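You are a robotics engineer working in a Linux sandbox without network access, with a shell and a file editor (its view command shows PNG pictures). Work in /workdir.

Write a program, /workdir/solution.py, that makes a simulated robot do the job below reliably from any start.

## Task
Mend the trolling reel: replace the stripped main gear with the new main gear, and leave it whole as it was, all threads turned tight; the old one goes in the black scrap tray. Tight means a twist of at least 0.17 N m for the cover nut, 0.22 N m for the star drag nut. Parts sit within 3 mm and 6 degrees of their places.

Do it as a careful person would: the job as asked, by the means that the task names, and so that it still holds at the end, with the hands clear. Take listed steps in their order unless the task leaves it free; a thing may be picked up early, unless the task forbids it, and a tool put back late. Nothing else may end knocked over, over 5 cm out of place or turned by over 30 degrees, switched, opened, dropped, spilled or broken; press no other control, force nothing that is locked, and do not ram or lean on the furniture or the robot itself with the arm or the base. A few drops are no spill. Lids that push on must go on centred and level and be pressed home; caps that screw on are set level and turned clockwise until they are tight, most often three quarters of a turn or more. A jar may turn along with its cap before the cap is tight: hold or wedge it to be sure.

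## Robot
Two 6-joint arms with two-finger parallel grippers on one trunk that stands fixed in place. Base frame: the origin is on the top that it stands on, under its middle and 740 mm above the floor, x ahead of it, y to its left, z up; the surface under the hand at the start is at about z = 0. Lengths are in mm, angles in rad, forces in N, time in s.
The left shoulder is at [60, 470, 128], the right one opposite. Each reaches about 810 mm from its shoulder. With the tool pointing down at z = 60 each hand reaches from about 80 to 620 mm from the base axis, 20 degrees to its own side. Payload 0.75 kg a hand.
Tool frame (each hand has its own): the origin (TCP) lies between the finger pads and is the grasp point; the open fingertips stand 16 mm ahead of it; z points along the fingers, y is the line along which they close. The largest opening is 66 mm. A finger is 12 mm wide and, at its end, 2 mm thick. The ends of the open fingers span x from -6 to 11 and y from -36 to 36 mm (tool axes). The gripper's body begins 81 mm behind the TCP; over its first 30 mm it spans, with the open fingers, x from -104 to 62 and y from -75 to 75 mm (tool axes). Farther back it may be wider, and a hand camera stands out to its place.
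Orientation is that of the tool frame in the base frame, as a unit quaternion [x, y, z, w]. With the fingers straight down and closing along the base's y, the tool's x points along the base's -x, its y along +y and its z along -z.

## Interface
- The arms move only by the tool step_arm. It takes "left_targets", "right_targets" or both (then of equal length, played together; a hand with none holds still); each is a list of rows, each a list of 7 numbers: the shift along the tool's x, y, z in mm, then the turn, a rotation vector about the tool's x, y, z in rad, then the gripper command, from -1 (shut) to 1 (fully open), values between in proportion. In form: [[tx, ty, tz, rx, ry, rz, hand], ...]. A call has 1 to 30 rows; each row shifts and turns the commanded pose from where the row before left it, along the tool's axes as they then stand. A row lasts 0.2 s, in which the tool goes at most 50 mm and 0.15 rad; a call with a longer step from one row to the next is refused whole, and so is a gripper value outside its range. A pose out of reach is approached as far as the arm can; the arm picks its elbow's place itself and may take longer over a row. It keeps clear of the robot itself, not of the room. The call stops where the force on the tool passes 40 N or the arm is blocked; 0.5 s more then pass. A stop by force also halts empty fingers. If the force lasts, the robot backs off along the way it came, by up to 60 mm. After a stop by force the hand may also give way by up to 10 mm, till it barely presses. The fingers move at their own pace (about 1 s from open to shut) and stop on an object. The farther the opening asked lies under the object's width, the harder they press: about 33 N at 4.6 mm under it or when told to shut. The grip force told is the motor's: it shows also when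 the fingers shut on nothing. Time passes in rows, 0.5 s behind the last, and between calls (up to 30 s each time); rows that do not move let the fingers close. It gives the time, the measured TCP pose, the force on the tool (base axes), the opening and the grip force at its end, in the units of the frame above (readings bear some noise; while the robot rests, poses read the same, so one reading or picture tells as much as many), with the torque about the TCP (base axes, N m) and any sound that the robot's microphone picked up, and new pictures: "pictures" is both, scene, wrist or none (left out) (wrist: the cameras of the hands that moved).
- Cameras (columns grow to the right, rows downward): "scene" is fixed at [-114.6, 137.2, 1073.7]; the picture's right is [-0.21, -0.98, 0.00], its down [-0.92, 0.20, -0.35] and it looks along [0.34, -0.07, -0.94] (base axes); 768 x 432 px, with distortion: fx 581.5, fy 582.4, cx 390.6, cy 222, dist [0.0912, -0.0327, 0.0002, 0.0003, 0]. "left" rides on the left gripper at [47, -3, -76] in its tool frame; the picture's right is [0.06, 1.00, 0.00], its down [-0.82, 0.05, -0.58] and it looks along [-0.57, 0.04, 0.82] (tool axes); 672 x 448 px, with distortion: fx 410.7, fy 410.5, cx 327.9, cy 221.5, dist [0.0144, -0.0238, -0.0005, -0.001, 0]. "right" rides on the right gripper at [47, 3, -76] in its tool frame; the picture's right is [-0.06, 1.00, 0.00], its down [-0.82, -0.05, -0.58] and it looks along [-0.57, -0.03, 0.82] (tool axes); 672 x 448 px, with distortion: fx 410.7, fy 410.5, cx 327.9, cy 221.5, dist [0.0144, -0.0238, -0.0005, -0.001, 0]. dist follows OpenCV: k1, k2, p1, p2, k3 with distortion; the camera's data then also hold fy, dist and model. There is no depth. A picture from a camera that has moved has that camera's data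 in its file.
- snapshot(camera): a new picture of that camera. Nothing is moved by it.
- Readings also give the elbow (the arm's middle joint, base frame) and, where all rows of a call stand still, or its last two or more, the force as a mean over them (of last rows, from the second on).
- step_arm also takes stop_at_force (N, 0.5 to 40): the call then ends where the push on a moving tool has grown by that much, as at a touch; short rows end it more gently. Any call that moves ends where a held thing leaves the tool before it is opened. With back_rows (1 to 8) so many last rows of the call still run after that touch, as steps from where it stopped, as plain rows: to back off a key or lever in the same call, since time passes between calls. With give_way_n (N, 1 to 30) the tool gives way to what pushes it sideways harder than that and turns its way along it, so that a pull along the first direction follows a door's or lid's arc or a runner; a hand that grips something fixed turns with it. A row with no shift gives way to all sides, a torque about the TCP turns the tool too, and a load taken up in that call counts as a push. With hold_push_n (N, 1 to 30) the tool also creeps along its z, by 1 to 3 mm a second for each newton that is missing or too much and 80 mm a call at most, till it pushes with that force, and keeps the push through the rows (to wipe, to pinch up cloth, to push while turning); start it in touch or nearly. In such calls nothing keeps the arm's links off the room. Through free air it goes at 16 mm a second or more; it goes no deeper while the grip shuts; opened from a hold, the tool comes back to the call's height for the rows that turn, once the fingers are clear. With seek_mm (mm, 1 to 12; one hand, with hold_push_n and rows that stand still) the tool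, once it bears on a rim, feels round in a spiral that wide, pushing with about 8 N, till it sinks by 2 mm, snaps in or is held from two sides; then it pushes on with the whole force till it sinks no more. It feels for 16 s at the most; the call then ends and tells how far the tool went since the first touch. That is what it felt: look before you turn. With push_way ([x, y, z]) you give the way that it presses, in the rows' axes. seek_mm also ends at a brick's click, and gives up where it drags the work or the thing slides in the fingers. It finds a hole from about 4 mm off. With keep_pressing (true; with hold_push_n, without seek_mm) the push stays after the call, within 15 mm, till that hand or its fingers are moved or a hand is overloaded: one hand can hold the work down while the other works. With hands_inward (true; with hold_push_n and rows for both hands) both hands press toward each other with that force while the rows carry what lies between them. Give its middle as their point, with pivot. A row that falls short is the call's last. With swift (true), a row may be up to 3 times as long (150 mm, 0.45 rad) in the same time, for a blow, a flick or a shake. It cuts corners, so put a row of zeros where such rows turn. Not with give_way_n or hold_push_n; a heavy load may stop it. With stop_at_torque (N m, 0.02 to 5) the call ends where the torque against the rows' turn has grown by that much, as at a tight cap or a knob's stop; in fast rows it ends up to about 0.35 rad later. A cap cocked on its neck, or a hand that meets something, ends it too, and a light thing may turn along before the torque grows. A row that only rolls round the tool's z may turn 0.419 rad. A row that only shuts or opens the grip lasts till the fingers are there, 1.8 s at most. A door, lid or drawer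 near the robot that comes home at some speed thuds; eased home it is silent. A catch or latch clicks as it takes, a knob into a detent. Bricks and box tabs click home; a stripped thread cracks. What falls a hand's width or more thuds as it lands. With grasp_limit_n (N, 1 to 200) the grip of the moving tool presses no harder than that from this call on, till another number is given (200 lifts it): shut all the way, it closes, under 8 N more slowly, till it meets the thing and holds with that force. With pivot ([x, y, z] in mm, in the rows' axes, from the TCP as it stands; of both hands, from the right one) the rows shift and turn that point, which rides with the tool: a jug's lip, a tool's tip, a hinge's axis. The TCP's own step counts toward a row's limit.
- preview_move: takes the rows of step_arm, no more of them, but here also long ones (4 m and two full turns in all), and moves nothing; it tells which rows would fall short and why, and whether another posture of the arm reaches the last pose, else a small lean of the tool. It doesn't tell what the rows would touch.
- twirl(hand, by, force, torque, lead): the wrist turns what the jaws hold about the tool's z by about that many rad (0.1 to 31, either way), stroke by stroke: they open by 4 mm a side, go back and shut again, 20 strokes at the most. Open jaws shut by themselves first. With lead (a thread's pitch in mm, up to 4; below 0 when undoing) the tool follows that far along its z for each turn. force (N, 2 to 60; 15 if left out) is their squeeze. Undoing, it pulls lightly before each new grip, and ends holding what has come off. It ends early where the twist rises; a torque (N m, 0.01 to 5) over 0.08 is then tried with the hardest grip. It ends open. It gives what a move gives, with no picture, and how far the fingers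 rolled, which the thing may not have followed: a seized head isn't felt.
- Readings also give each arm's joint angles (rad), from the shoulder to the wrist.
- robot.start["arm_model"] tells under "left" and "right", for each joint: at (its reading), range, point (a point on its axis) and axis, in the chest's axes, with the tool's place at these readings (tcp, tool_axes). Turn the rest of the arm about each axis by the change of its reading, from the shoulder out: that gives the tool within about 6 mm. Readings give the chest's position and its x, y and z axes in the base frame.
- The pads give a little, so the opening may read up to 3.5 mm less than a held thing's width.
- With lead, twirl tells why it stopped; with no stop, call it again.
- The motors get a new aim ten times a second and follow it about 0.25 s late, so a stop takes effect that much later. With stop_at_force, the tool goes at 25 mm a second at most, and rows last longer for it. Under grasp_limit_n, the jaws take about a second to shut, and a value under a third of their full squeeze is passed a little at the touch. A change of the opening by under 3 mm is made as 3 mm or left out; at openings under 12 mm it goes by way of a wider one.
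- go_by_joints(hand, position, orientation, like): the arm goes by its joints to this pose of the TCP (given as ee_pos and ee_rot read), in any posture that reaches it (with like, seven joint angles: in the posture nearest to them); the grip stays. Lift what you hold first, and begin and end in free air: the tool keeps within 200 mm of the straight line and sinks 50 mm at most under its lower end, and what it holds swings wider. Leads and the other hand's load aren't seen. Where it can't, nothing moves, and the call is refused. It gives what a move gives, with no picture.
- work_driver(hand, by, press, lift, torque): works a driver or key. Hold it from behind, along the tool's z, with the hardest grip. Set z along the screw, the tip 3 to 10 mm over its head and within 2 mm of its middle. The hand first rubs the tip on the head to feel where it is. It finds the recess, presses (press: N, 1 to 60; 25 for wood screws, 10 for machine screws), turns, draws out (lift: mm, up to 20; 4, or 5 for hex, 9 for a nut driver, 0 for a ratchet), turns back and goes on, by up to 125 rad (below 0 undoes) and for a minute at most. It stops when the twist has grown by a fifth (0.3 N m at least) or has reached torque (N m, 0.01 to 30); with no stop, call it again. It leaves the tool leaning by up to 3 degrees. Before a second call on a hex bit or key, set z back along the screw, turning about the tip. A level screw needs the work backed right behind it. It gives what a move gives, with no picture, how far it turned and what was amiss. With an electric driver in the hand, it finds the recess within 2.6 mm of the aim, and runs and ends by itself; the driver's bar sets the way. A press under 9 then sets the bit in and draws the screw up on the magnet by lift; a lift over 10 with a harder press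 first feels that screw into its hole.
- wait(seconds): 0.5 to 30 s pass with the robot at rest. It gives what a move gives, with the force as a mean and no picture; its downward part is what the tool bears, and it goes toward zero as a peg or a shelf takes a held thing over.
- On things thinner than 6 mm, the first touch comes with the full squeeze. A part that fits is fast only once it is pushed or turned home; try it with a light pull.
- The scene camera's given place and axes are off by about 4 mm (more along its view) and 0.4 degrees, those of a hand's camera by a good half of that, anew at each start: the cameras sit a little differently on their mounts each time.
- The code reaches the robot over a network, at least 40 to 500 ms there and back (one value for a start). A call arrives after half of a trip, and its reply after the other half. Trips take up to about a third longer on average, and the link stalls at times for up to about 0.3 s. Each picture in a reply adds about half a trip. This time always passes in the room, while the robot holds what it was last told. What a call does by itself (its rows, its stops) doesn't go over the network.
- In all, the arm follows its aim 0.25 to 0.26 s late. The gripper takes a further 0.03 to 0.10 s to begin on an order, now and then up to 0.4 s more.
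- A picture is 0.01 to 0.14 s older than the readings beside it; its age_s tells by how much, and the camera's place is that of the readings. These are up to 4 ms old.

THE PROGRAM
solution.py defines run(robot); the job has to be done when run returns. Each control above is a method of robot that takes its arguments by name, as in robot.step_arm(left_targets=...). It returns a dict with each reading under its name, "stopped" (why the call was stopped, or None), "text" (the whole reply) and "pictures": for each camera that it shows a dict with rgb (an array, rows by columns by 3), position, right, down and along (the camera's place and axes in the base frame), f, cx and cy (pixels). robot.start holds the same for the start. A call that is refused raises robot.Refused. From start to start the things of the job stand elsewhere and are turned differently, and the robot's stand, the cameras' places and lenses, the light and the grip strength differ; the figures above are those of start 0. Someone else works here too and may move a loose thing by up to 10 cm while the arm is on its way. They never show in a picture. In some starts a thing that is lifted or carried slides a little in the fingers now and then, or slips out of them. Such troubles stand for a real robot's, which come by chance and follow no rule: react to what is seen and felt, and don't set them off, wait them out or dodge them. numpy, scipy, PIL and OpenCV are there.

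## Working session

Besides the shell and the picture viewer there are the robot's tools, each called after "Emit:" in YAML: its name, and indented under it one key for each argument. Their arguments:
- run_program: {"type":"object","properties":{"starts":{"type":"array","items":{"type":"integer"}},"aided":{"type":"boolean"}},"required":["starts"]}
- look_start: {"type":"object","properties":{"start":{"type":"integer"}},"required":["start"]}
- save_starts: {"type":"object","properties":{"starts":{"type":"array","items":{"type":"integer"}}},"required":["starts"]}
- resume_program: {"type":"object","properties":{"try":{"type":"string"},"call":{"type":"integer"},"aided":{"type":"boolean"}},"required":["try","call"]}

Start 0 reads:
clock: 0.0
left_ee_pos: [300.4, 469.9, 325.2]
left_ee_rot: [0.0, 1.0, 0.0, -0.005]
left_wrist_force: [0.9, 0.3, 0.0]
left_wrist_torque: [0.01, -0.03, -0.01]
left_grip_width: 65.9
left_finger_force: 0.0
left_joint angles: [0.002, -0.335, 0.0, 1.587, 0.0, 1.901, 0.0]
left_elbow: [18.2, 469.9, 431.1]
right_ee_pos: [300.7, -185.2, 324.3]
right_ee_rot: [-0.002, 1.0, -0.005, -0.004]
right_wrist_force: [1.1, -0.1, -0.3]
right_wrist_torque: [-0.02, -0.05, -0.01]
right_grip_width: 65.9
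right_finger_force: 0.1
right_joint angles: [0.869, 0.119, 0.0, 1.094, 0.0, 1.943, 0.864]
right_elbow: [121.2, -398.1, 419.1]
chest position: [0.2, 0.1, 128.0]
chest axes: [[1.0, 0.0, 0.0], [0.0, 1.0, 0.0], [0.0, 0.0, 1.0]]
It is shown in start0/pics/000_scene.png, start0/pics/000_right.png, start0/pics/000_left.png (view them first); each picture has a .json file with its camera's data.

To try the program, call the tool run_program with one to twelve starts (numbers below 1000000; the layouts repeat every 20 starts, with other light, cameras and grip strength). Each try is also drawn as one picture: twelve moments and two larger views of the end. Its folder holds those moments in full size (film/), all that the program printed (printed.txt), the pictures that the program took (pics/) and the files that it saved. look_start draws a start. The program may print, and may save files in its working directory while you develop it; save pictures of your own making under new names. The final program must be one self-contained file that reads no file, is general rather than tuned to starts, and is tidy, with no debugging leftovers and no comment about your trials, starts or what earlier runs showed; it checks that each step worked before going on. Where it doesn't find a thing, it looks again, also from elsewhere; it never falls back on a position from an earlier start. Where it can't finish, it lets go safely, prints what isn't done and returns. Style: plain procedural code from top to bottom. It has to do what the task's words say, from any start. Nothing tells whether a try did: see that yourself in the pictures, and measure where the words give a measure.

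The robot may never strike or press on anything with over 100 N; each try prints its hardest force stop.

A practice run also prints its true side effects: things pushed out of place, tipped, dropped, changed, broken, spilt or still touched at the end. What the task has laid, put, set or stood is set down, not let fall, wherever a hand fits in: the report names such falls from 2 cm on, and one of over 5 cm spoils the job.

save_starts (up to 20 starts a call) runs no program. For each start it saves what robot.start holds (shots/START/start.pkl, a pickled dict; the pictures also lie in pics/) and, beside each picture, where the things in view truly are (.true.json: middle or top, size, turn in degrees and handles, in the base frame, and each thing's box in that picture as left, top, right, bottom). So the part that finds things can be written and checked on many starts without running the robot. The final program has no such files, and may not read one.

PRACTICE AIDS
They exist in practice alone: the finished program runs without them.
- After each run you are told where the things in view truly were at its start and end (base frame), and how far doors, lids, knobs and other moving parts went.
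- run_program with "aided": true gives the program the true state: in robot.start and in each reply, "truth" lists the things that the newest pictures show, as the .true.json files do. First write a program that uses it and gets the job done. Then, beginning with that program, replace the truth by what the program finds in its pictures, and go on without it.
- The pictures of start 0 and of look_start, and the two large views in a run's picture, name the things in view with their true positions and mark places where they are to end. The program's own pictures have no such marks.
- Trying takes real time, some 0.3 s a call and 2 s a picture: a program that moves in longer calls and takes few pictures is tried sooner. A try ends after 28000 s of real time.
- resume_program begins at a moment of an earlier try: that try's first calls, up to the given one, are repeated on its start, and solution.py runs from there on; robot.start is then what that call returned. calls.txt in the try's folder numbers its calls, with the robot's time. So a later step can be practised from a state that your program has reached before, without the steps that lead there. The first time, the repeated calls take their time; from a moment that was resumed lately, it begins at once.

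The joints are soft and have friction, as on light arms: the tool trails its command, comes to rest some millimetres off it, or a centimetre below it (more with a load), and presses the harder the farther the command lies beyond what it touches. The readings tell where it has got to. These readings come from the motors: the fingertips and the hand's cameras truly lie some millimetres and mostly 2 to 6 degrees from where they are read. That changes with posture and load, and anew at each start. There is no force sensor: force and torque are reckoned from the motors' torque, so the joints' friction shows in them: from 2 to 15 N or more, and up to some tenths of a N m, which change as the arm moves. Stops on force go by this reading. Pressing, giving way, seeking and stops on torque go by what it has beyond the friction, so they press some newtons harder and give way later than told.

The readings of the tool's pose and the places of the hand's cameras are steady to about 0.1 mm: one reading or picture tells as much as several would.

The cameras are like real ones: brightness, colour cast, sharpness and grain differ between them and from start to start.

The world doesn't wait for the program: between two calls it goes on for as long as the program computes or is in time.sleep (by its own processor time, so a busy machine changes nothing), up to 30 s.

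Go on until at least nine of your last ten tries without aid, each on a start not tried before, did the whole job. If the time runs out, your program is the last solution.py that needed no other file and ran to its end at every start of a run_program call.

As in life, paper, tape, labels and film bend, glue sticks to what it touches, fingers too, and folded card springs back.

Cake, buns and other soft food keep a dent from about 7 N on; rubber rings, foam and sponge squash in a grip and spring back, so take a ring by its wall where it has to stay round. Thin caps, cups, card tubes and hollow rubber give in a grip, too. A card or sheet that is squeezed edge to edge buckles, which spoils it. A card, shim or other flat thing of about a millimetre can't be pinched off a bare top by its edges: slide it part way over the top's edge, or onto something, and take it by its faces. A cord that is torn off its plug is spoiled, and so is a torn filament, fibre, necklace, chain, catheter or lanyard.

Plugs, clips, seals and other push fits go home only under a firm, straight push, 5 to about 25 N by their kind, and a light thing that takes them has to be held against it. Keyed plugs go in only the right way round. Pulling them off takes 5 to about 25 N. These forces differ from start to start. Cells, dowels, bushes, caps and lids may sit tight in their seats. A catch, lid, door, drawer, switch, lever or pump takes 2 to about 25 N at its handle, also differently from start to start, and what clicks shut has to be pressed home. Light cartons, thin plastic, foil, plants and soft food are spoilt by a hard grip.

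```bash
cd /workdir; ls -laR . | head -50; cat start0/pics/*.json; nproc; free -g; python3 -c "import cv2, scipy, numpy; print(cv2.__version__, scipy.__version__, numpy.__version__)"; pip list 2>/dev/null
```

```text
.:
total 16
drwxr-xr-x  4 agent agent 4096 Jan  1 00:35 .
drwxr-xr-x 22 root  root  4096 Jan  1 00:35 ..
drwxr-xr-x  2 agent agent 4096 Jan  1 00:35 pics
drwxr-xr-x  3 agent agent 4096 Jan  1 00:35 start0

./pics:
total 8
drwxr-xr-x 2 agent agent 4096 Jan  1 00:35 .
drwxr-xr-x 4 agent agent 4096 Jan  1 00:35 ..

./start0:
total 12
drwxr-xr-x 3 agent agent 4096 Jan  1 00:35 .
drwxr-xr-x 4 agent agent 4096 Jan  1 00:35 ..
drwxr-xr-x 2 agent agent 4096 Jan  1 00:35 pics

./start0/pics:
total 1344
drwxr-xr-x 2 agent agent   4096 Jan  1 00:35 .
drwxr-xr-x 3 agent agent   4096 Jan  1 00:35 ..
-rw-r--r-- 1 agent agent    271 Jan  1  1970 000_left.json
-rw-r--r-- 1 agent agent 418780 Jan  1  1970 000_left.png
-rw-r--r-- 1 agent agent    274 Jan  1  1970 000_right.json
-rw-r--r-- 1 agent agent 353089 Jan  1  1970 000_right.png
-rw-r--r-- 1 agent agent    273 Jan  1  1970 000_scene.json
-rw-r--r-- 1 agent agent 576242 Jan  1  1970 000_scene.png
{"position": [254.3, 467.6, 400.8], "right": [-0.06, 0.9982, 0.001], "down": [0.8233, 0.0488, 0.5655], "along": [0.5645, 0.0347, -0.8247], "f": 410.7, "cx": 327.9, "cy": 221.5, "fy": 410.5, "dist": [0.0144, -0.0238, -0.0005, -0.001, 0], "model": "radial", "age_s": 0.042}{"position": [254.4, -182.4, 400.8], "right": [0.056, 0.9984, -0.0121], "down": [0.8221, -0.0392, 0.568], "along": [0.5666, -0.0418, -0.823], "f": 410.7, "cx": 327.9, "cy": 221.5, "fy": 410.5, "dist": [0.0144, -0.0238, -0.0005, -0.001, 0], "model": "radial", "age_s": 0.013}{"position": [-114.6, 137.2, 1073.7], "right": [-0.213, -0.977, 0.0], "down": [-0.9162, 0.1997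, -0.3474], "along": [0.3394, -0.074, -0.9377], "f": 581.5, "cx": 390.6, "cy": 222.0, "fy": 582.4, "dist": [0.0912, -0.0327, 0.0002, 0.0003, 0], "model": "radial", "age_s": 0.072}2
               total        used        free      shared  buff/cache   available
Mem:               3           0           3           0           0           3
Swap:              0           0           0
4.12.0 1.16.1 2.3.5
```

View /workdir/start0/pics/000_scene.png

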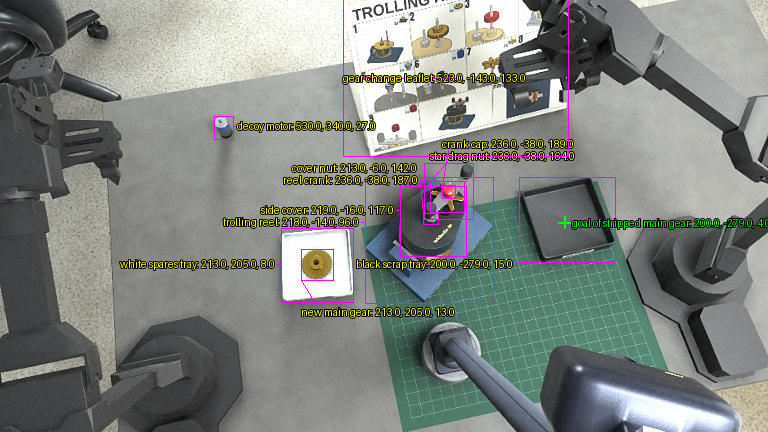

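View /workdir/start0/pics/000_right.png

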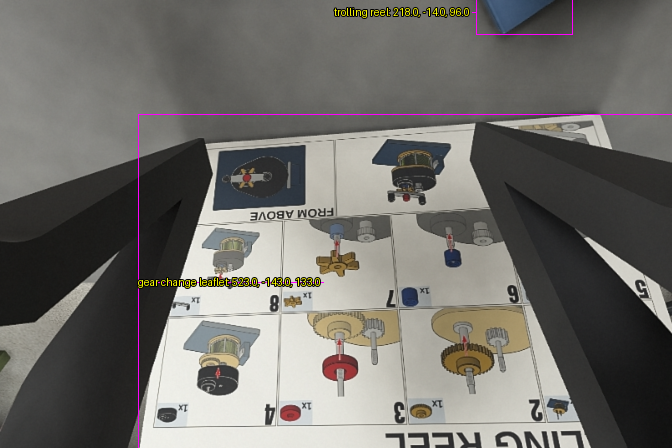

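View /workdir/start0/pics/000_left.png

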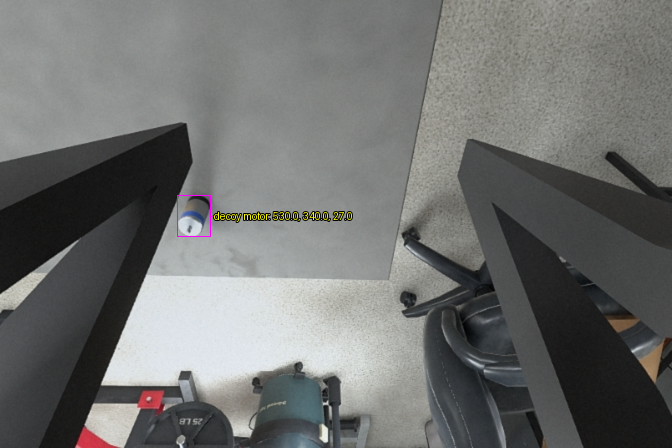

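Emit:
save_starts:
  starts: [0,1,2,3,4,5,6,7,8,9,10,11,12,13,14,15,16,17,18,19]

```text
shots/0: start.pkl, pics/000_scene.true.json, pics/000_right.true.json, pics/000_left.true.json
shots/1: start.pkl, pics/000_scene.true.json, pics/000_right.true.json, pics/000_left.true.json
shots/2: start.pkl, pics/000_scene.true.json, pics/000_right.true.json, pics/000_left.true.json
shots/3: start.pkl, pics/000_scene.true.json, pics/000_right.true.json, pics/000_left.true.json
shots/4: start.pkl, pics/000_scene.true.json, pics/000_right.true.json, pics/000_left.true.json
shots/5: start.pkl, pics/000_scene.true.json, pics/000_right.true.json, pics/000_left.true.json
shots/6: start.pkl, pics/000_scene.true.json, pics/000_right.true.json, pics/000_left.true.json
shots/7: start.pkl, pics/000_scene.true.json, pics/000_right.true.json, pics/000_left.true.json
shots/8: start.pkl, pics/000_scene.true.json, pics/000_right.true.json, pics/000_left.true.json
shots/9: start.pkl, pics/000_scene.true.json, pics/000_right.true.json, pics/000_left.true.json
shots/10: start.pkl, pics/000_scene.true.json, pics/000_right.true.json, pics/000_left.true.json
shots/11: start.pkl, pics/000_scene.true.json, pics/000_right.true.json, pics/000_left.true.json
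shots/12: start.pkl, pics/000_scene.true.json, pics/000_right.true.json, pics/000_left.true.json
shots/13: start.pkl, pics/000_scene.true.json, pics/000_right.true.json, pics/000_left.true.json
shots/14: start.pkl, pics/000_scene.true.json, pics/000_right.true.json, pics/000_left.true.json
shots/15: start.pkl, pics/000_scene.true.json, pics/000_right.true.json, pics/000_left.true.json
shots/16: start.pkl, pics/000_scene.true.json, pics/000_right.true.json, pics/000_left.true.json
shots/17: start.pkl, pics/000_scene.true.json, pics/000_right.true.json, pics/000_left.true.json
shots/18: start.pkl, pics/000_scene.true.json, pics/000_right.true.json, pics/000_left.true.json
shots/19: start.pkl, pics/000_scene.true.json, pics/000_right.true.json, pics/000_left.true.json
```

```bash
cd /workdir; ls -R shots/0; cat shots/0/pics/000_scene.true.json; echo; python3 -c "
import pickle
d=pickle.load(open('shots/0/start.pkl','rb'))
for k,v in d.items():
    if k=='pictures':
        for c,p in v.items():
            print(c,{a:(b if a!='rgb' else b.shape) for a,b in p.items()})
    else: print(k,':',v)
"
```

```text
shots/0:
pics
start.pkl

shots/0/pics:
000_left.json
000_left.png
000_left.true.json
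000_right.json
000_right.png
000_right.true.json
000_scene.json
000_scene.png
000_scene.true.json
{"time_s": 0.0, "things": [{"name": "trolling reel", "centre": [218.0, -14.0, 96.0], "size": [200.0, 150.0, 191.0], "yaw": -55.0, "tilt": 0, "foot_top_z": [0.0, 191.0], "box": [365, 177, 493, 303]}, {"name": "new main gear", "centre": [213.0, 205.0, 13.0], "size": [56.0, 56.0, 18.0], "yaw": -97.0, "tilt": 0, "foot_top_z": [4.0, 22.0], "box": [301, 249, 333, 280]}, {"name": "side cover", "centre": [219.0, -16.0, 117.0], "size": [128.0, 104.0, 50.0], "yaw": -55.0, "tilt": 0, "foot_top_z": [92.0, 142.0], "box": [400, 186, 466, 256]}, {"name": "reel crank", "centre": [236.0, -38.0, 187.0], "size": [112.0, 22.0, 35.0], "yaw": -55.0, "tilt": 0, "foot_top_z": [170.0, 205.0], "box": [424, 163, 473, 219]}, {"name": "cover nut", "centre": [213.0, -6.0, 142.0], "size": [24.0, 24.0, 25.0], "yaw": -55.0, "tilt": 0, "foot_top_z": [130.0, 155.0], "box": [423, 213, 438, 224]}, {"name": "star drag nut", "centre": [236.0, -38.0, 164.0], "size": [56.0, 49.0, 12.0], "yaw": -55.0, "tilt": 0, "foot_top_z": [158.0, 170.0], "box": [430, 181, 464, 212]}, {"name": "crank cap", "centre": [236.0, -38.0, 189.0], "size": [19.0, 19.0, 18.0], "yaw": -55.0, "tilt": 0, "foot_top_z": [180.0, 198.0], "box": [442, 185, 455, 198]}, {"name": "black scrap tray", "top": [200.0, -279.0, 4.0], "size": [132.0, 132.0], "yaw": -89.0}, {"name": "gear change leaflet", "centre": [523.0, -143.0, 133.0], "size": [420.0, 193.0, 265.0], "yaw": -87.0, "tilt": 0, "foot_top_z": [0.0, 265.0], "box": [343, -3, 568, 156]}, {"name": "black scrap tray", "centre": [200.0, -279.0, 15.0], "size": [140.0, 140.0, 30.0], "yaw": -89.0, "tilt": 0, "foot_top_z": [0.0, 30.0], "box": [519, 177, 615, 262]}, {"name": "decoy motor", "centre": [530.0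, 340.0, 27.0], "size": [26.0, 26.0, 54.0], "yaw": 102.0, "tilt": 0, "foot_top_z": [0.0, 54.0], "box": [214, 116, 233, 139]}, {"name": "white spares tray", "centre": [213.0, 205.0, 8.0], "size": [130.0, 130.0, 16.0], "yaw": -97.0, "tilt": 0, "foot_top_z": [0.0, 16.0], "box": [281, 228, 353, 302]}]}
stopped : None
text : clock: 0.0
left_ee_pos: [300.4, 469.9, 325.2]
left_ee_rot: [0.0, 1.0, 0.0, -0.005]
left_wrist_force: [0.9, 0.3, 0.0]
left_wrist_torque: [0.01, -0.03, -0.01]
left_grip_width: 65.9
left_finger_force: 0.0
left_joint angles: [0.002, -0.335, 0.0, 1.587, 0.0, 1.901, 0.0]
left_elbow: [18.2, 469.9, 431.1]
right_ee_pos: [300.7, -185.2, 324.3]
right_ee_rot: [-0.002, 1.0, -0.005, -0.004]
right_wrist_force: [1.1, -0.1, -0.3]
right_wrist_torque: [-0.02, -0.05, -0.01]
right_grip_width: 65.9
right_finger_force: 0.1
right_joint angles: [0.869, 0.119, 0.0, 1.094, 0.0, 1.943, 0.864]
right_elbow: [121.2, -398.1, 419.1]
chest position: [0.2, 0.1, 128.0]
chest axes: [[1.0, 0.0, 0.0], [0.0, 1.0, 0.0], [0.0, 0.0, 1.0]]
clock : 0.0
left_ee_pos : [300.4, 469.9, 325.2]
left_ee_rot : [0.0, 1.0, 0.0, -0.005]
left_wrist_force : [0.9, 0.3, 0.0]
left_wrist_torque : [0.01, -0.03, -0.01]
left_grip_width : 65.9
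left_finger_force : 0.0
left_joint angles : [0.002, -0.335, 0.0, 1.587, 0.0, 1.901, 0.0]
left_elbow : [18.2, 469.9, 431.1]
right_ee_pos : [300.7, -185.2, 324.3]
right_ee_rot : [-0.002, 1.0, -0.005, -0.004]
right_wrist_force : [1.1, -0.1, -0.3]
right_wrist_torque : [-0.02, -0.05, -0.01]
right_grip_width : 65.9
right_finger_force : 0.1
right_joint angles : [0.869, 0.119, 0.0, 1.094, 0.0, 1.943, 0.864]
right_elbow : [121.2, -398.1, 419.1]
chest position : [0.2, 0.1, 128.0]
chest axes : [[1.0, 0.0, 0.0], [0.0, 1.0, 0.0], [0.0, 0.0, 1.0]]
scene {'position': array([-114.6,  137.2, 1073.7]), 'right': array([-0.213, -0.977,  0.   ]), 'down': array([-0.9162,  0.1997, -0.3474]), 'along': array([ 0.3394, -0.074 , -0.9377]), 'f': 581.5, 'cx': 390.6, 'cy': 222.0, 'fy': 582.4, 'dist': array([ 0.0912, -0.0327,  0.0002,  0.0003,  0.    ]), 'model': 'radial', 'age_s': 0.072, 'rgb': (432, 768, 3)}
right {'position': array([ 254.4, -182.4,  400.8]), 'right': array([ 0.056 ,  0.9984, -0.0121]), 'down': array([ 0.8221, -0.0392,  0.568 ]), 'along': array([ 0.5666, -0.0418, -0.823 ]), 'f': 410.7, 'cx': 327.9, 'cy': 221.5, 'fy': 410.5, 'dist': array([ 0.0144, -0.0238, -0.0005, -0.001 ,  0.    ]), 'model': 'radial', 'age_s': 0.013, 'rgb': (448, 672, 3)}
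left {'position': array([254.3, 467.6, 400.8]), 'right': array([-0.06  ,  0.9982,  0.001 ]), 'down': array([0.8233, 0.0488, 0.5655]), 'along': array([ 0.5645,  0.0347, -0.8247]), 'f': 410.7, 'cx': 327.9, 'cy': 221.5, 'fy': 410.5, 'dist': array([ 0.0144, -0.0238, -0.0005, -0.001 ,  0.    ]), 'model': 'radial', 'age_s': 0.042, 'rgb': (448, 672, 3)}
arm_model : {'left': {'at': [0.00122, -0.33493, 0.00017, 1.5872, -0.00052, 1.90049, 0.00052], 'range': [[-3.05433, 3.05433], [-1.81514, 1.22173], [0.0, 0.0], [0.03491, 3.10669], [-3.05433, 3.05433], [-1.8326, 2.19911], [-3.05433, 3.05433]], 'point': [[60.0, 470.0, -48.0], [60.0, 470.0, 0.0], [60.0, 470.0, 0.0], [17.6, 470.1, 302.9], [207.6, 469.8, 365.6], [302.6, 469.7, 396.9], [301.4, 469.8, 292.1]], 'axis': [[0.0, 0.0, -1.0], [0.0012, 1.0, 0.0], [0.0, 0.0, 0.0], [0.0012, 1.0, 0.0], [-0.9497, 0.0011, -0.3132], [0.001, 1.0, 0.0005], [0.0111, -0.0006, 0.9999]], 'slides': [False, False, False, False, False, False, False], 'tcp': [300.4, 469.8, 197.2], 'tool_axes': [[-0.9999, -0.0003, 0.0103], [-0.0003, 1.0, 0.0006], [-0.0103, 0.0006, -0.9999]]}, 'right': {'at': [0.86917, 0.11851, 0.0, 1.09467, -0.00035, 1.94255, 0.86446], 'range': [[-3.05433, 3.05433], [-1.81514, 1.22173], [0.0, 0.0], [0.03491, 3.10669], [-3.05433, 3.05433], [-1.8326, 2.19911], [-3.05433, 3.05433]], 'point': [[60.0, -470.0, -48.0], [60.0, -470.0, 0.0], [60.0, -470.0, 0.0], [121.1, -397.7, 290.9], [242.0, -254.6, 360.9], [302.4, -183.1, 395.9], [301.5, -184.2, 291.2]], 'axis': [[0.0, 0.0, 1.0], [-0.7638, 0.6454, 0.0], [0.0, 0.0, 0.0], [-0.7638, 0.6454, 0.0], [0.6046, 0.7155, 0.35], [-0.7637, 0.6455, -0.0004], [-0.0089, -0.0111, -0.9999]], 'slides': [False, False, False, False, False, False, False], 'tcp': [300.7, -185.3, 196.2], 'tool_axes': [[-1.0, -0.0037, 0.0081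], [-0.0038, 0.9999, -0.011], [-0.0081, -0.0111, -0.9999]]}}
```

```bash
cd /workdir; python3 -c "
import json,pickle
for s in range(20):
    t=json.load(open(f'shots/{s}/pics/000_scene.true.json'))
    d=pickle.load(open(f'shots/{s}/start.pkl','rb'))
    print('---',s, 'L',d['left_ee_pos'],'R',d['right_ee_pos'],'chest',d['chest position'], 'cam',d['pictures']['scene']['position'])
    for th in t['things']:
        if 'centre' in th: print('   ',th['name'],th['centre'],th['size'],th['yaw'],th['foot_top_z'])
"
```

```text
--- 0 L [300.4, 469.9, 325.2] R [300.7, -185.2, 324.3] chest [0.2, 0.1, 128.0] cam [-114.6  137.2 1073.7]
    trolling reel [218.0, -14.0, 96.0] [200.0, 150.0, 191.0] -55.0 [0.0, 191.0]
    new main gear [213.0, 205.0, 13.0] [56.0, 56.0, 18.0] -97.0 [4.0, 22.0]
    side cover [219.0, -16.0, 117.0] [128.0, 104.0, 50.0] -55.0 [92.0, 142.0]
    reel crank [236.0, -38.0, 187.0] [112.0, 22.0, 35.0] -55.0 [170.0, 205.0]
    cover nut [213.0, -6.0, 142.0] [24.0, 24.0, 25.0] -55.0 [130.0, 155.0]
    star drag nut [236.0, -38.0, 164.0] [56.0, 49.0, 12.0] -55.0 [158.0, 170.0]
    crank cap [236.0, -38.0, 189.0] [19.0, 19.0, 18.0] -55.0 [180.0, 198.0]
    gear change leaflet [523.0, -143.0, 133.0] [420.0, 193.0, 265.0] -87.0 [0.0, 265.0]
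    black scrap tray [200.0, -279.0, 15.0] [140.0, 140.0, 30.0] -89.0 [0.0, 30.0]
    decoy motor [530.0, 340.0, 27.0] [26.0, 26.0, 54.0] 102.0 [0.0, 54.0]
    white spares tray [213.0, 205.0, 8.0] [130.0, 130.0, 16.0] -97.0 [0.0, 16.0]
--- 1 L [300.6, 469.9, 325.3] R [300.5, -470.2, 324.9] chest [0.1, 0.1, 128.0] cam [ -64.4  102.  1113.1]
    trolling reel [209.0, -94.0, 96.0] [200.0, 150.0, 191.0] -120.0 [0.0, 191.0]
    new main gear [248.0, 166.0, 13.0] [56.0, 56.0, 18.0] -109.0 [4.0, 22.0]
    side cover [208.0, -96.0, 117.0] [128.0, 104.0, 50.0] -120.0 [92.0, 142.0]
    reel crank [194.0, -120.0, 187.0] [112.0, 22.0, 35.0] -120.0 [170.0, 205.0]
    cover nut [214.0, -85.0, 142.0] [24.0, 24.0, 25.0] -120.0 [130.0, 155.0]
    star drag nut [194.0, -120.0, 164.0] [56.0, 49.0, 12.0] -120.0 [158.0, 170.0]
    crank cap [194.0, -120.0, 189.0] [19.0, 19.0, 18.0] -120.0 [180.0, 198.0]
    black scrap tray [221.0, -331.0, 15.0] [140.0, 140.0, 30.0] -94.0 [0.0, 30.0]
    gear change leaflet [556.0, -193.0, 133.0] [420.0, 193.0, 265.0] -90.0 [0.0, 265.0]
    white spares tray [248.0, 166.0, 8.0] [130.0, 130.0, 16.0] -109.0 [0.0, 16.0]
--- 2 L [301.3, 469.7, 357.3] R [252.7, -334.0, 360.9] chest [-0.0, 0.0, 127.8] cam [ -23.3   91.6 1104. ]
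    trolling reel [167.0, -43.0, 96.0] [200.0, 150.0, 191.0] -95.0 [0.0, 191.0]
    new main gear [213.0, 195.0, 13.0] [56.0, 56.0, 18.0] -81.0 [4.0, 22.0]
    side cover [167.0, -45.0, 117.0] [128.0, 104.0, 50.0] -95.0 [92.0, 142.0]
    reel crank [164.0, -72.0, 187.0] [112.0, 22.0, 35.0] -95.0 [170.0, 205.0]
    cover nut [168.0, -33.0, 142.0] [24.0, 24.0, 25.0] -95.0 [130.0, 155.0]
    star drag nut [164.0, -72.0, 164.0] [56.0, 49.0, 12.0] -95.0 [158.0, 170.0]
    crank cap [164.0, -72.0, 189.0] [19.0, 19.0, 18.0] -95.0 [180.0, 198.0]
    black scrap tray [172.0, -273.0, 15.0] [140.0, 140.0, 30.0] -89.0 [0.0, 30.0]
    decoy motor [530.0, 340.0, 27.0] [26.0, 26.0, 54.0] 102.0 [0.0, 54.0]
    gear change leaflet [514.0, -99.0, 133.0] [420.0, 193.0, 265.0] -96.0 [0.0, 265.0]
--- 3 L [272.0, 98.0, 323.6] R [305.9, -176.3, 324.2] chest [-0.0, -0.0, 128.0] cam [-284.  -547.9  664.2]
    trolling reel [166.0, 41.0, 96.0] [200.0, 150.0, 191.0] -98.0 [0.0, 191.0]
    new main gear [143.0, 267.0, 13.0] [56.0, 56.0, 18.0] -99.0 [4.0, 22.0]
    side cover [165.0, 39.0, 117.0] [128.0, 104.0, 50.0] -98.0 [92.0, 142.0]
    spacer sleeve [162.0, 11.0, 150.0] [18.0, 18.0, 16.0] -98.0 [142.0, 158.0]
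    reel crank [162.0, 11.0, 187.0] [112.0, 22.0, 35.0] -98.0 [170.0, 205.0]
    cover nut [167.0, 51.0, 142.0] [24.0, 24.0, 25.0] -98.0 [130.0, 155.0]
    star drag nut [162.0, 11.0, 164.0] [56.0, 49.0, 12.0] -98.0 [158.0, 170.0]
    crank cap [162.0, 11.0, 189.0] [19.0, 19.0, 18.0] -98.0 [180.0, 198.0]
    gear change leaflet [462.0, -72.0, 133.0] [420.0, 193.0, 265.0] -95.0 [0.0, 265.0]
    black scrap tray [172.0, -240.0, 15.0] [140.0, 140.0, 30.0] -96.0 [0.0, 30.0]
    white spares tray [143.0, 267.0, 8.0] [130.0, 130.0, 16.0] -99.0 [0.0, 16.0]
--- 4 L [265.9, 112.5, 323.9] R [268.2, -106.7, 324.0] chest [0.0, -0.1, 127.8] cam [-241.7  611.9  642.1]
    trolling reel [197.0, 25.0, 96.0] [200.0, 150.0, 191.0] -94.0 [0.0, 191.0]
    new main gear [186.0, 311.0, 13.0] [56.0, 56.0, 18.0] -106.0 [4.0, 22.0]
    side cover [197.0, 23.0, 117.0] [128.0, 104.0, 50.0] -94.0 [92.0, 142.0]
    spacer sleeve [195.0, -5.0, 150.0] [18.0, 18.0, 16.0] -94.0 [142.0, 158.0]
    reel crank [195.0, -5.0, 187.0] [112.0, 22.0, 35.0] -94.0 [170.0, 205.0]
    cover nut [198.0, 35.0, 142.0] [24.0, 24.0, 25.0] -94.0 [130.0, 155.0]
    star drag nut [195.0, -5.0, 164.0] [56.0, 49.0, 12.0] -94.0 [158.0, 170.0]
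    crank cap [195.0, -5.0, 189.0] [19.0, 19.0, 18.0] -94.0 [180.0, 198.0]
    black scrap tray [176.0, -176.0, 15.0] [140.0, 140.0, 30.0] -85.0 [0.0, 30.0]
    gear change leaflet [521.0, -45.0, 133.0] [420.0, 193.0, 265.0] -94.0 [0.0, 265.0]
    white spares tray [186.0, 311.0, 8.0] [130.0, 130.0, 16.0] -106.0 [0.0, 16.0]
--- 5 L [300.4, 469.4, 324.8] R [321.0, -491.2, 325.0] chest [-0.0, -0.2, 127.9] cam [-102.1  109.  1140.5]
    trolling reel [161.0, -65.0, 96.0] [200.0, 150.0, 191.0] -100.0 [0.0, 191.0]
    new main gear [217.0, 237.0, 13.0] [56.0, 56.0, 18.0] -110.0 [4.0, 22.0]
    side cover [160.0, -67.0, 117.0] [128.0, 104.0, 50.0] -100.0 [92.0, 142.0]
    reel crank [155.0, -94.0, 187.0] [112.0, 22.0, 35.0] -100.0 [170.0, 205.0]
    cover nut [162.0, -55.0, 142.0] [24.0, 24.0, 25.0] -100.0 [130.0, 155.0]
    star drag nut [155.0, -94.0, 164.0] [56.0, 49.0, 12.0] -100.0 [158.0, 170.0]
    crank cap [155.0, -94.0, 189.0] [19.0, 19.0, 18.0] -100.0 [180.0, 198.0]
    decoy motor [530.0, 340.0, 27.0] [26.0, 26.0, 54.0] 102.0 [0.0, 54.0]
    black scrap tray [189.0, -280.0, 15.0] [140.0, 140.0, 30.0] -86.0 [0.0, 30.0]
    white spares tray [217.0, 237.0, 8.0] [130.0, 130.0, 16.0] -110.0 [0.0, 16.0]
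--- 6 L [277.1, 82.5, 323.5] R [309.0, -171.6, 324.4] chest [0.1, 0.1, 128.0] cam [ -42.6  -27.8 1018.3]
    trolling reel [171.0, 22.0, 96.0] [200.0, 150.0, 191.0] -102.0 [0.0, 191.0]
    new main gear [145.0, 278.0, 13.0] [56.0, 56.0, 18.0] -69.0 [4.0, 22.0]
    side cover [171.0, 20.0, 117.0] [128.0, 104.0, 50.0] -102.0 [92.0, 142.0]
    reel crank [165.0, -8.0, 187.0] [112.0, 22.0, 35.0] -102.0 [170.0, 205.0]
    cover nut [173.0, 31.0, 142.0] [24.0, 24.0, 25.0] -102.0 [130.0, 155.0]
    star drag nut [165.0, -8.0, 164.0] [56.0, 49.0, 12.0] -102.0 [158.0, 170.0]
    crank cap [165.0, -8.0, 189.0] [19.0, 19.0, 18.0] -102.0 [180.0, 198.0]
    gear change leaflet [447.0, -93.0, 133.0] [420.0, 193.0, 265.0] -95.0 [0.0, 265.0]
    black scrap tray [167.0, -231.0, 15.0] [140.0, 140.0, 30.0] -93.0 [0.0, 30.0]
    white spares tray [145.0, 278.0, 8.0] [130.0, 130.0, 16.0] -69.0 [0.0, 16.0]
--- 7 L [300.3, 470.5, 324.8] R [301.6, -183.9, 324.2] chest [-0.0, 0.0, 127.9] cam [-387.1  661.3  655.5]
    trolling reel [174.0, 7.0, 96.0] [200.0, 150.0, 191.0] -75.0 [0.0, 191.0]
    new main gear [141.0, 279.0, 13.0] [56.0, 56.0, 18.0] -59.0 [4.0, 22.0]
    side cover [175.0, 5.0, 117.0] [128.0, 104.0, 50.0] -75.0 [92.0, 142.0]
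    spacer sleeve [182.0, -22.0, 150.0] [18.0, 18.0, 16.0] -75.0 [142.0, 158.0]
    reel crank [182.0, -22.0, 187.0] [112.0, 22.0, 35.0] -75.0 [170.0, 205.0]
    cover nut [171.0, 17.0, 142.0] [24.0, 24.0, 25.0] -75.0 [130.0, 155.0]
    star drag nut [182.0, -22.0, 164.0] [56.0, 49.0, 12.0] -75.0 [158.0, 170.0]
    crank cap [182.0, -22.0, 189.0] [19.0, 19.0, 18.0] -75.0 [180.0, 198.0]
    gear change leaflet [468.0, -102.0, 133.0] [420.0, 193.0, 265.0] -93.0 [0.0, 265.0]
    black scrap tray [143.0, -233.0, 15.0] [140.0, 140.0, 30.0] -89.0 [0.0, 30.0]
    decoy motor [480.0, 390.0, 27.0] [26.0, 26.0, 54.0] 102.0 [0.0, 54.0]
    white spares tray [141.0, 279.0, 8.0] [130.0, 130.0, 16.0] -59.0 [0.0, 16.0]
--- 8 L [300.8, 469.6, 324.7] R [292.2, -394.7, 325.2] chest [-0.1, 0.0, 128.2] cam [ -96.7  117.2 1086.3]
    trolling reel [191.0, -63.0, 96.0] [200.0, 150.0, 191.0] -98.0 [0.0, 191.0]
    new main gear [195.0, 238.0, 13.0] [56.0, 56.0, 18.0] -94.0 [4.0, 22.0]
    side cover [191.0, -65.0, 117.0] [128.0, 104.0, 50.0] -98.0 [92.0, 142.0]
    reel crank [187.0, -93.0, 187.0] [112.0, 22.0, 35.0] -98.0 [170.0, 205.0]
    cover nut [192.0, -53.0, 142.0] [24.0, 24.0, 25.0] -98.0 [130.0, 155.0]
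    star drag nut [187.0, -93.0, 164.0] [56.0, 49.0, 12.0] -98.0 [158.0, 170.0]
    crank cap [187.0, -93.0, 189.0] [19.0, 19.0, 18.0] -98.0 [180.0, 198.0]
    black scrap tray [185.0, -270.0, 15.0] [140.0, 140.0, 30.0] -90.0 [0.0, 30.0]
    decoy motor [530.0, 340.0, 27.0] [26.0, 26.0, 54.0] 102.0 [0.0, 54.0]
    white spares tray [195.0, 238.0, 8.0] [130.0, 130.0, 16.0] -94.0 [0.0, 16.0]
    gear change leaflet [504.0, -87.0, 133.0] [420.0, 193.0, 265.0] -92.0 [0.0, 265.0]
--- 9 L [300.5, 469.4, 325.0] R [302.5, -182.6, 324.2] chest [-0.0, 0.0, 128.0] cam [ -97.1  281.2 1059.8]
    trolling reel [153.0, 36.0, 96.0] [200.0, 150.0, 191.0] -91.0 [0.0, 191.0]
    new main gear [168.0, 270.0, 13.0] [56.0, 56.0, 18.0] -103.0 [4.0, 22.0]
    side cover [153.0, 34.0, 117.0] [128.0, 104.0, 50.0] -91.0 [92.0, 142.0]
    reel crank [153.0, 6.0, 187.0] [112.0, 22.0, 35.0] -91.0 [170.0, 205.0]
    cover nut [154.0, 46.0, 142.0] [24.0, 24.0, 25.0] -91.0 [130.0, 155.0]
    star drag nut [153.0, 6.0, 164.0] [56.0, 49.0, 12.0] -91.0 [158.0, 170.0]
    crank cap [153.0, 6.0, 189.0] [19.0, 19.0, 18.0] -91.0 [180.0, 198.0]
    gear change leaflet [471.0, -102.0, 133.0] [420.0, 193.0, 265.0] -88.0 [0.0, 265.0]
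    black scrap tray [146.0, -231.0, 15.0] [140.0, 140.0, 30.0] -92.0 [0.0, 30.0]
    decoy motor [480.0, 390.0, 27.0] [26.0, 26.0, 54.0] 102.0 [0.0, 54.0]
    white spares tray [168.0, 270.0, 8.0] [130.0, 130.0, 16.0] -103.0 [0.0, 16.0]
--- 10 L [300.6, 470.5, 324.6] R [341.3, -397.4, 325.4] chest [-0.0, 0.0, 128.0] cam [ -65.2   13.3 1105.6]
    trolling reel [192.0, -54.0, 96.0] [200.0, 150.0, 191.0] -66.0 [0.0, 191.0]
    new main gear [181.0, 231.0, 13.0] [56.0, 56.0, 18.0] -119.0 [4.0, 22.0]
    side cover [193.0, -56.0, 117.0] [128.0, 104.0, 50.0] -66.0 [92.0, 142.0]
    reel crank [205.0, -82.0, 187.0] [112.0, 22.0, 35.0] -66.0 [170.0, 205.0]
    cover nut [188.0, -45.0, 142.0] [24.0, 24.0, 25.0] -66.0 [130.0, 155.0]
    star drag nut [205.0, -82.0, 164.0] [56.0, 49.0, 12.0] -66.0 [158.0, 170.0]
    crank cap [205.0, -82.0, 189.0] [19.0, 19.0, 18.0] -66.0 [180.0, 198.0]
    black scrap tray [191.0, -275.0, 15.0] [140.0, 140.0, 30.0] -89.0 [0.0, 30.0]
    gear change leaflet [503.0, -148.0, 133.0] [420.0, 193.0, 265.0] -94.0 [0.0, 265.0]
    decoy motor [530.0, 340.0, 27.0] [26.0, 26.0, 54.0] 102.0 [0.0, 54.0]
    white spares tray [181.0, 231.0, 8.0] [130.0, 130.0, 16.0] -119.0 [0.0, 16.0]
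--- 11 L [283.2, 67.0, 323.2] R [304.8, -179.0, 323.9] chest [-0.1, 0.1, 127.9] cam [-110.5  -44.3  965.4]
    trolling reel [194.0, 29.0, 96.0] [200.0, 150.0, 191.0] -99.0 [0.0, 191.0]
    new main gear [206.0, 263.0, 13.0] [56.0, 56.0, 18.0] -106.0 [4.0, 22.0]
    side cover [194.0, 27.0, 117.0] [128.0, 104.0, 50.0] -99.0 [92.0, 142.0]
    reel crank [189.0, -1.0, 187.0] [112.0, 22.0, 35.0] -99.0 [170.0, 205.0]
    cover nut [196.0, 39.0, 142.0] [24.0, 24.0, 25.0] -99.0 [130.0, 155.0]
    star drag nut [189.0, -1.0, 164.0] [56.0, 49.0, 12.0] -99.0 [158.0, 170.0]
    crank cap [189.0, -1.0, 189.0] [19.0, 19.0, 18.0] -99.0 [180.0, 198.0]
    gear change leaflet [502.0, -42.0, 133.0] [420.0, 193.0, 265.0] -91.0 [0.0, 265.0]
    black scrap tray [191.0, -177.0, 15.0] [140.0, 140.0, 30.0] -95.0 [0.0, 30.0]
    white spares tray [206.0, 263.0, 8.0] [130.0, 130.0, 16.0] -106.0 [0.0, 16.0]
--- 12 L [300.7, 470.1, 324.9] R [263.5, -325.3, 325.4] chest [0.1, 0.2, 128.1] cam [ -83.8  171.5 1084.8]
    trolling reel [187.0, -61.0, 96.0] [200.0, 150.0, 191.0] -78.0 [0.0, 191.0]
    new main gear [208.0, 190.0, 13.0] [56.0, 56.0, 18.0] -56.0 [4.0, 22.0]
    side cover [187.0, -63.0, 117.0] [128.0, 104.0, 50.0] -78.0 [92.0, 142.0]
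    reel crank [193.0, -91.0, 187.0] [112.0, 22.0, 35.0] -78.0 [170.0, 205.0]
    cover nut [185.0, -52.0, 142.0] [24.0, 24.0, 25.0] -78.0 [130.0, 155.0]
    star drag nut [193.0, -91.0, 164.0] [56.0, 49.0, 12.0] -78.0 [158.0, 170.0]
    crank cap [193.0, -91.0, 189.0] [19.0, 19.0, 18.0] -78.0 [180.0, 198.0]
    black scrap tray [177.0, -283.0, 15.0] [140.0, 140.0, 30.0] -92.0 [0.0, 30.0]
    decoy motor [530.0, 340.0, 27.0] [26.0, 26.0, 54.0] 102.0 [0.0, 54.0]
    gear change leaflet [511.0, -102.0, 133.0] [420.0, 193.0, 265.0] -95.0 [0.0, 265.0]
    white spares tray [208.0, 190.0, 8.0] [130.0, 130.0, 16.0] -56.0 [0.0, 16.0]
--- 13 L [300.4, 469.6, 324.9] R [305.0, -177.6, 324.2] chest [0.0, 0.2, 128.1] cam [-244.2  717.2  713. ]
    trolling reel [157.0, 6.0, 96.0] [200.0, 150.0, 191.0] -91.0 [0.0, 191.0]
    new main gear [172.0, 286.0, 13.0] [56.0, 56.0, 18.0] -85.0 [4.0, 22.0]
    side cover [157.0, 4.0, 117.0] [128.0, 104.0, 50.0] -91.0 [92.0, 142.0]
    spacer sleeve [156.0, -24.0, 150.0] [18.0, 18.0, 16.0] -91.0 [142.0, 158.0]
    reel crank [156.0, -24.0, 187.0] [112.0, 22.0, 35.0] -91.0 [170.0, 205.0]
    cover nut [157.0, 16.0, 142.0] [24.0, 24.0, 25.0] -91.0 [130.0, 155.0]
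    star drag nut [156.0, -24.0, 164.0] [56.0, 49.0, 12.0] -91.0 [158.0, 170.0]
    crank cap [156.0, -24.0, 189.0] [19.0, 19.0, 18.0] -91.0 [180.0, 198.0]
    gear change leaflet [464.0, -34.0, 133.0] [420.0, 193.0, 265.0] -85.0 [0.0, 265.0]
    black scrap tray [150.0, -231.0, 15.0] [140.0, 140.0, 30.0] -88.0 [0.0, 30.0]
    decoy motor [480.0, 390.0, 27.0] [26.0, 26.0, 54.0] 102.0 [0.0, 54.0]
    white spares tray [172.0, 286.0, 8.0] [130.0, 130.0, 16.0] -85.0 [0.0, 16.0]
--- 14 L [300.7, 469.8, 324.5] R [295.6, -296.3, 325.0] chest [-0.1, -0.0, 128.0] cam [ -58.4  158.8 1081.2]
    trolling reel [227.0, -53.0, 96.0] [200.0, 150.0, 191.0] -83.0 [0.0, 191.0]
    new main gear [255.0, 216.0, 13.0] [56.0, 56.0, 18.0] -105.0 [4.0, 22.0]
    side cover [228.0, -55.0, 117.0] [128.0, 104.0, 50.0] -83.0 [92.0, 142.0]
    reel crank [231.0, -83.0, 187.0] [112.0, 22.0, 35.0] -83.0 [170.0, 205.0]
    cover nut [226.0, -43.0, 142.0] [24.0, 24.0, 25.0] -83.0 [130.0, 155.0]
    star drag nut [231.0, -83.0, 164.0] [56.0, 49.0, 12.0] -83.0 [158.0, 170.0]
    crank cap [231.0, -83.0, 189.0] [19.0, 19.0, 18.0] -83.0 [180.0, 198.0]
    black scrap tray [223.0, -284.0, 15.0] [140.0, 140.0, 30.0] -88.0 [0.0, 30.0]
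    gear change leaflet [565.0, -97.0, 133.0] [420.0, 193.0, 265.0] -91.0 [0.0, 265.0]
    white spares tray [255.0, 216.0, 8.0] [130.0, 130.0, 16.0] -105.0 [0.0, 16.0]
    decoy motor [580.0, 340.0, 27.0] [26.0, 26.0, 54.0] 102.0 [0.0, 54.0]
--- 15 L [278.9, 76.6, 323.5] R [253.1, -138.9, 324.0] chest [-0.1, -0.1, 127.9] cam [-166.4 -245.9 1281.5]
    trolling reel [217.0, 12.0, 96.0] [200.0, 150.0, 191.0] -113.0 [0.0, 191.0]
    new main gear [249.0, 229.0, 13.0] [56.0, 56.0, 18.0] -83.0 [4.0, 22.0]
    side cover [216.0, 10.0, 117.0] [128.0, 104.0, 50.0] -113.0 [92.0, 142.0]
    reel crank [205.0, -16.0, 187.0] [112.0, 22.0, 35.0] -113.0 [170.0, 205.0]
    cover nut [220.0, 21.0, 142.0] [24.0, 24.0, 25.0] -113.0 [130.0, 155.0]
    star drag nut [205.0, -16.0, 164.0] [56.0, 49.0, 12.0] -113.0 [158.0, 170.0]
    crank cap [205.0, -16.0, 189.0] [19.0, 19.0, 18.0] -113.0 [180.0, 198.0]
    black scrap tray [213.0, -221.0, 15.0] [140.0, 140.0, 30.0] -89.0 [0.0, 30.0]
    white spares tray [249.0, 229.0, 8.0] [130.0, 130.0, 16.0] -83.0 [0.0, 16.0]
    gear change leaflet [570.0, -55.0, 133.0] [420.0, 193.0, 265.0] -92.0 [0.0, 265.0]
--- 16 L [300.7, 470.1, 342.8] R [295.3, -194.3, 348.0] chest [0.0, 0.0, 128.0] cam [-245.1 -154.5 1390.2]
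    trolling reel [203.0, -9.0, 96.0] [200.0, 150.0, 191.0] -79.0 [0.0, 191.0]
    new main gear [218.0, 235.0, 13.0] [56.0, 56.0, 18.0] -78.0 [4.0, 22.0]
    side cover [203.0, -11.0, 117.0] [128.0, 104.0, 50.0] -79.0 [92.0, 142.0]
    reel crank [208.0, -39.0, 187.0] [112.0, 22.0, 35.0] -79.0 [170.0, 205.0]
    cover nut [201.0, 0.0, 142.0] [24.0, 24.0, 25.0] -79.0 [130.0, 155.0]
    star drag nut [208.0, -39.0, 164.0] [56.0, 49.0, 12.0] -79.0 [158.0, 170.0]
    crank cap [208.0, -39.0, 189.0] [19.0, 19.0, 18.0] -79.0 [180.0, 198.0]
    gear change leaflet [525.0, -120.0, 133.0] [420.0, 193.0, 265.0] -90.0 [0.0, 265.0]
    black scrap tray [168.0, -281.0, 15.0] [140.0, 140.0, 30.0] -88.0 [0.0, 30.0]
    decoy motor [530.0, 340.0, 27.0] [26.0, 26.0, 54.0] 102.0 [0.0, 54.0]
    white spares tray [218.0, 235.0, 8.0] [130.0, 130.0, 16.0] -78.0 [0.0, 16.0]
--- 17 L [274.6, 90.4, 323.5] R [260.6, -124.6, 323.9] chest [-0.2, 0.3, 128.1] cam [-273.8  615.   368.3]
    trolling reel [233.0, 27.0, 96.0] [200.0, 150.0, 191.0] -91.0 [0.0, 191.0]
    new main gear [257.0, 236.0, 13.0] [56.0, 56.0, 18.0] -74.0 [4.0, 22.0]
    side cover [233.0, 25.0, 117.0] [128.0, 104.0, 50.0] -91.0 [92.0, 142.0]
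    spacer sleeve [232.0, -3.0, 150.0] [18.0, 18.0, 16.0] -91.0 [142.0, 158.0]
    reel crank [232.0, -3.0, 187.0] [112.0, 22.0, 35.0] -91.0 [170.0, 205.0]
    cover nut [233.0, 37.0, 142.0] [24.0, 24.0, 25.0] -91.0 [130.0, 155.0]
    star drag nut [232.0, -3.0, 164.0] [56.0, 49.0, 12.0] -91.0 [158.0, 170.0]
    crank cap [232.0, -3.0, 189.0] [19.0, 19.0, 18.0] -91.0 [180.0, 198.0]
    black scrap tray [260.0, -224.0, 15.0] [140.0, 140.0, 30.0] -89.0 [0.0, 30.0]
    white spares tray [257.0, 236.0, 8.0] [130.0, 130.0, 16.0] -74.0 [0.0, 16.0]
    gear change leaflet [550.0, -71.0, 133.0] [420.0, 193.0, 265.0] -88.0 [0.0, 265.0]
--- 18 L [300.6, 469.7, 325.1] R [299.3, -386.9, 325.6] chest [-0.1, 0.0, 128.1] cam [-228.9 -166.2 1392.7]
    trolling reel [173.0, -68.0, 96.0] [200.0, 150.0, 191.0] -78.0 [0.0, 191.0]
    new main gear [193.0, 199.0, 13.0] [56.0, 56.0, 18.0] -113.0 [4.0, 22.0]
    side cover [174.0, -70.0, 117.0] [128.0, 104.0, 50.0] -78.0 [92.0, 142.0]
    reel crank [180.0, -97.0, 187.0] [112.0, 22.0, 35.0] -78.0 [170.0, 205.0]
    cover nut [171.0, -58.0, 142.0] [24.0, 24.0, 25.0] -78.0 [130.0, 155.0]
    star drag nut [180.0, -97.0, 164.0] [56.0, 49.0, 12.0] -78.0 [158.0, 170.0]
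    crank cap [180.0, -97.0, 189.0] [19.0, 19.0, 18.0] -78.0 [180.0, 198.0]
    black scrap tray [191.0, -276.0, 15.0] [140.0, 140.0, 30.0] -86.0 [0.0, 30.0]
    decoy motor [530.0, 340.0, 27.0] [26.0, 26.0, 54.0] 102.0 [0.0, 54.0]
    gear change leaflet [502.0, -84.0, 133.0] [420.0, 193.0, 265.0] -91.0 [0.0, 265.0]
    white spares tray [193.0, 199.0, 8.0] [130.0, 130.0, 16.0] -113.0 [0.0, 16.0]
--- 19 L [300.7, 470.0, 325.2] R [275.8, -221.3, 324.4] chest [-0.1, -0.1, 127.6] cam [-106.1  120.8 1064.8]
    trolling reel [143.0, -13.0, 96.0] [200.0, 150.0, 191.0] -86.0 [0.0, 191.0]
    new main gear [150.0, 275.0, 13.0] [56.0, 56.0, 18.0] -111.0 [4.0, 22.0]
    side cover [143.0, -15.0, 117.0] [128.0, 104.0, 50.0] -86.0 [92.0, 142.0]
    reel crank [145.0, -43.0, 187.0] [112.0, 22.0, 35.0] -86.0 [170.0, 205.0]
    cover nut [143.0, -3.0, 142.0] [24.0, 24.0, 25.0] -86.0 [130.0, 155.0]
    star drag nut [145.0, -43.0, 164.0] [56.0, 49.0, 12.0] -86.0 [158.0, 170.0]
    crank cap [145.0, -43.0, 189.0] [19.0, 19.0, 18.0] -86.0 [180.0, 198.0]
    black scrap tray [170.0, -226.0, 15.0] [140.0, 140.0, 30.0] -90.0 [0.0, 30.0]
    decoy motor [480.0, 390.0, 27.0] [26.0, 26.0, 54.0] 102.0 [0.0, 54.0]
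    gear change leaflet [485.0, -31.0, 133.0] [420.0, 193.0, 265.0] -90.0 [0.0, 265.0]
    white spares tray [150.0, 275.0, 8.0] [130.0, 130.0, 16.0] -111.0 [0.0, 16.0]
```

```bash
cd /workdir; mkdir -p v; python3 -c "
import cv2,numpy as np
for k in range(0,20,4):
    ims=[cv2.imread(f'shots/{s}/pics/000_scene.png') for s in range(k,k+4)]
    cv2.imwrite(f'v/scenes{k}.png',np.vstack([np.hstack(ims[:2]),np.hstack(ims[2:])]))
"
```

```text
(no output)
```

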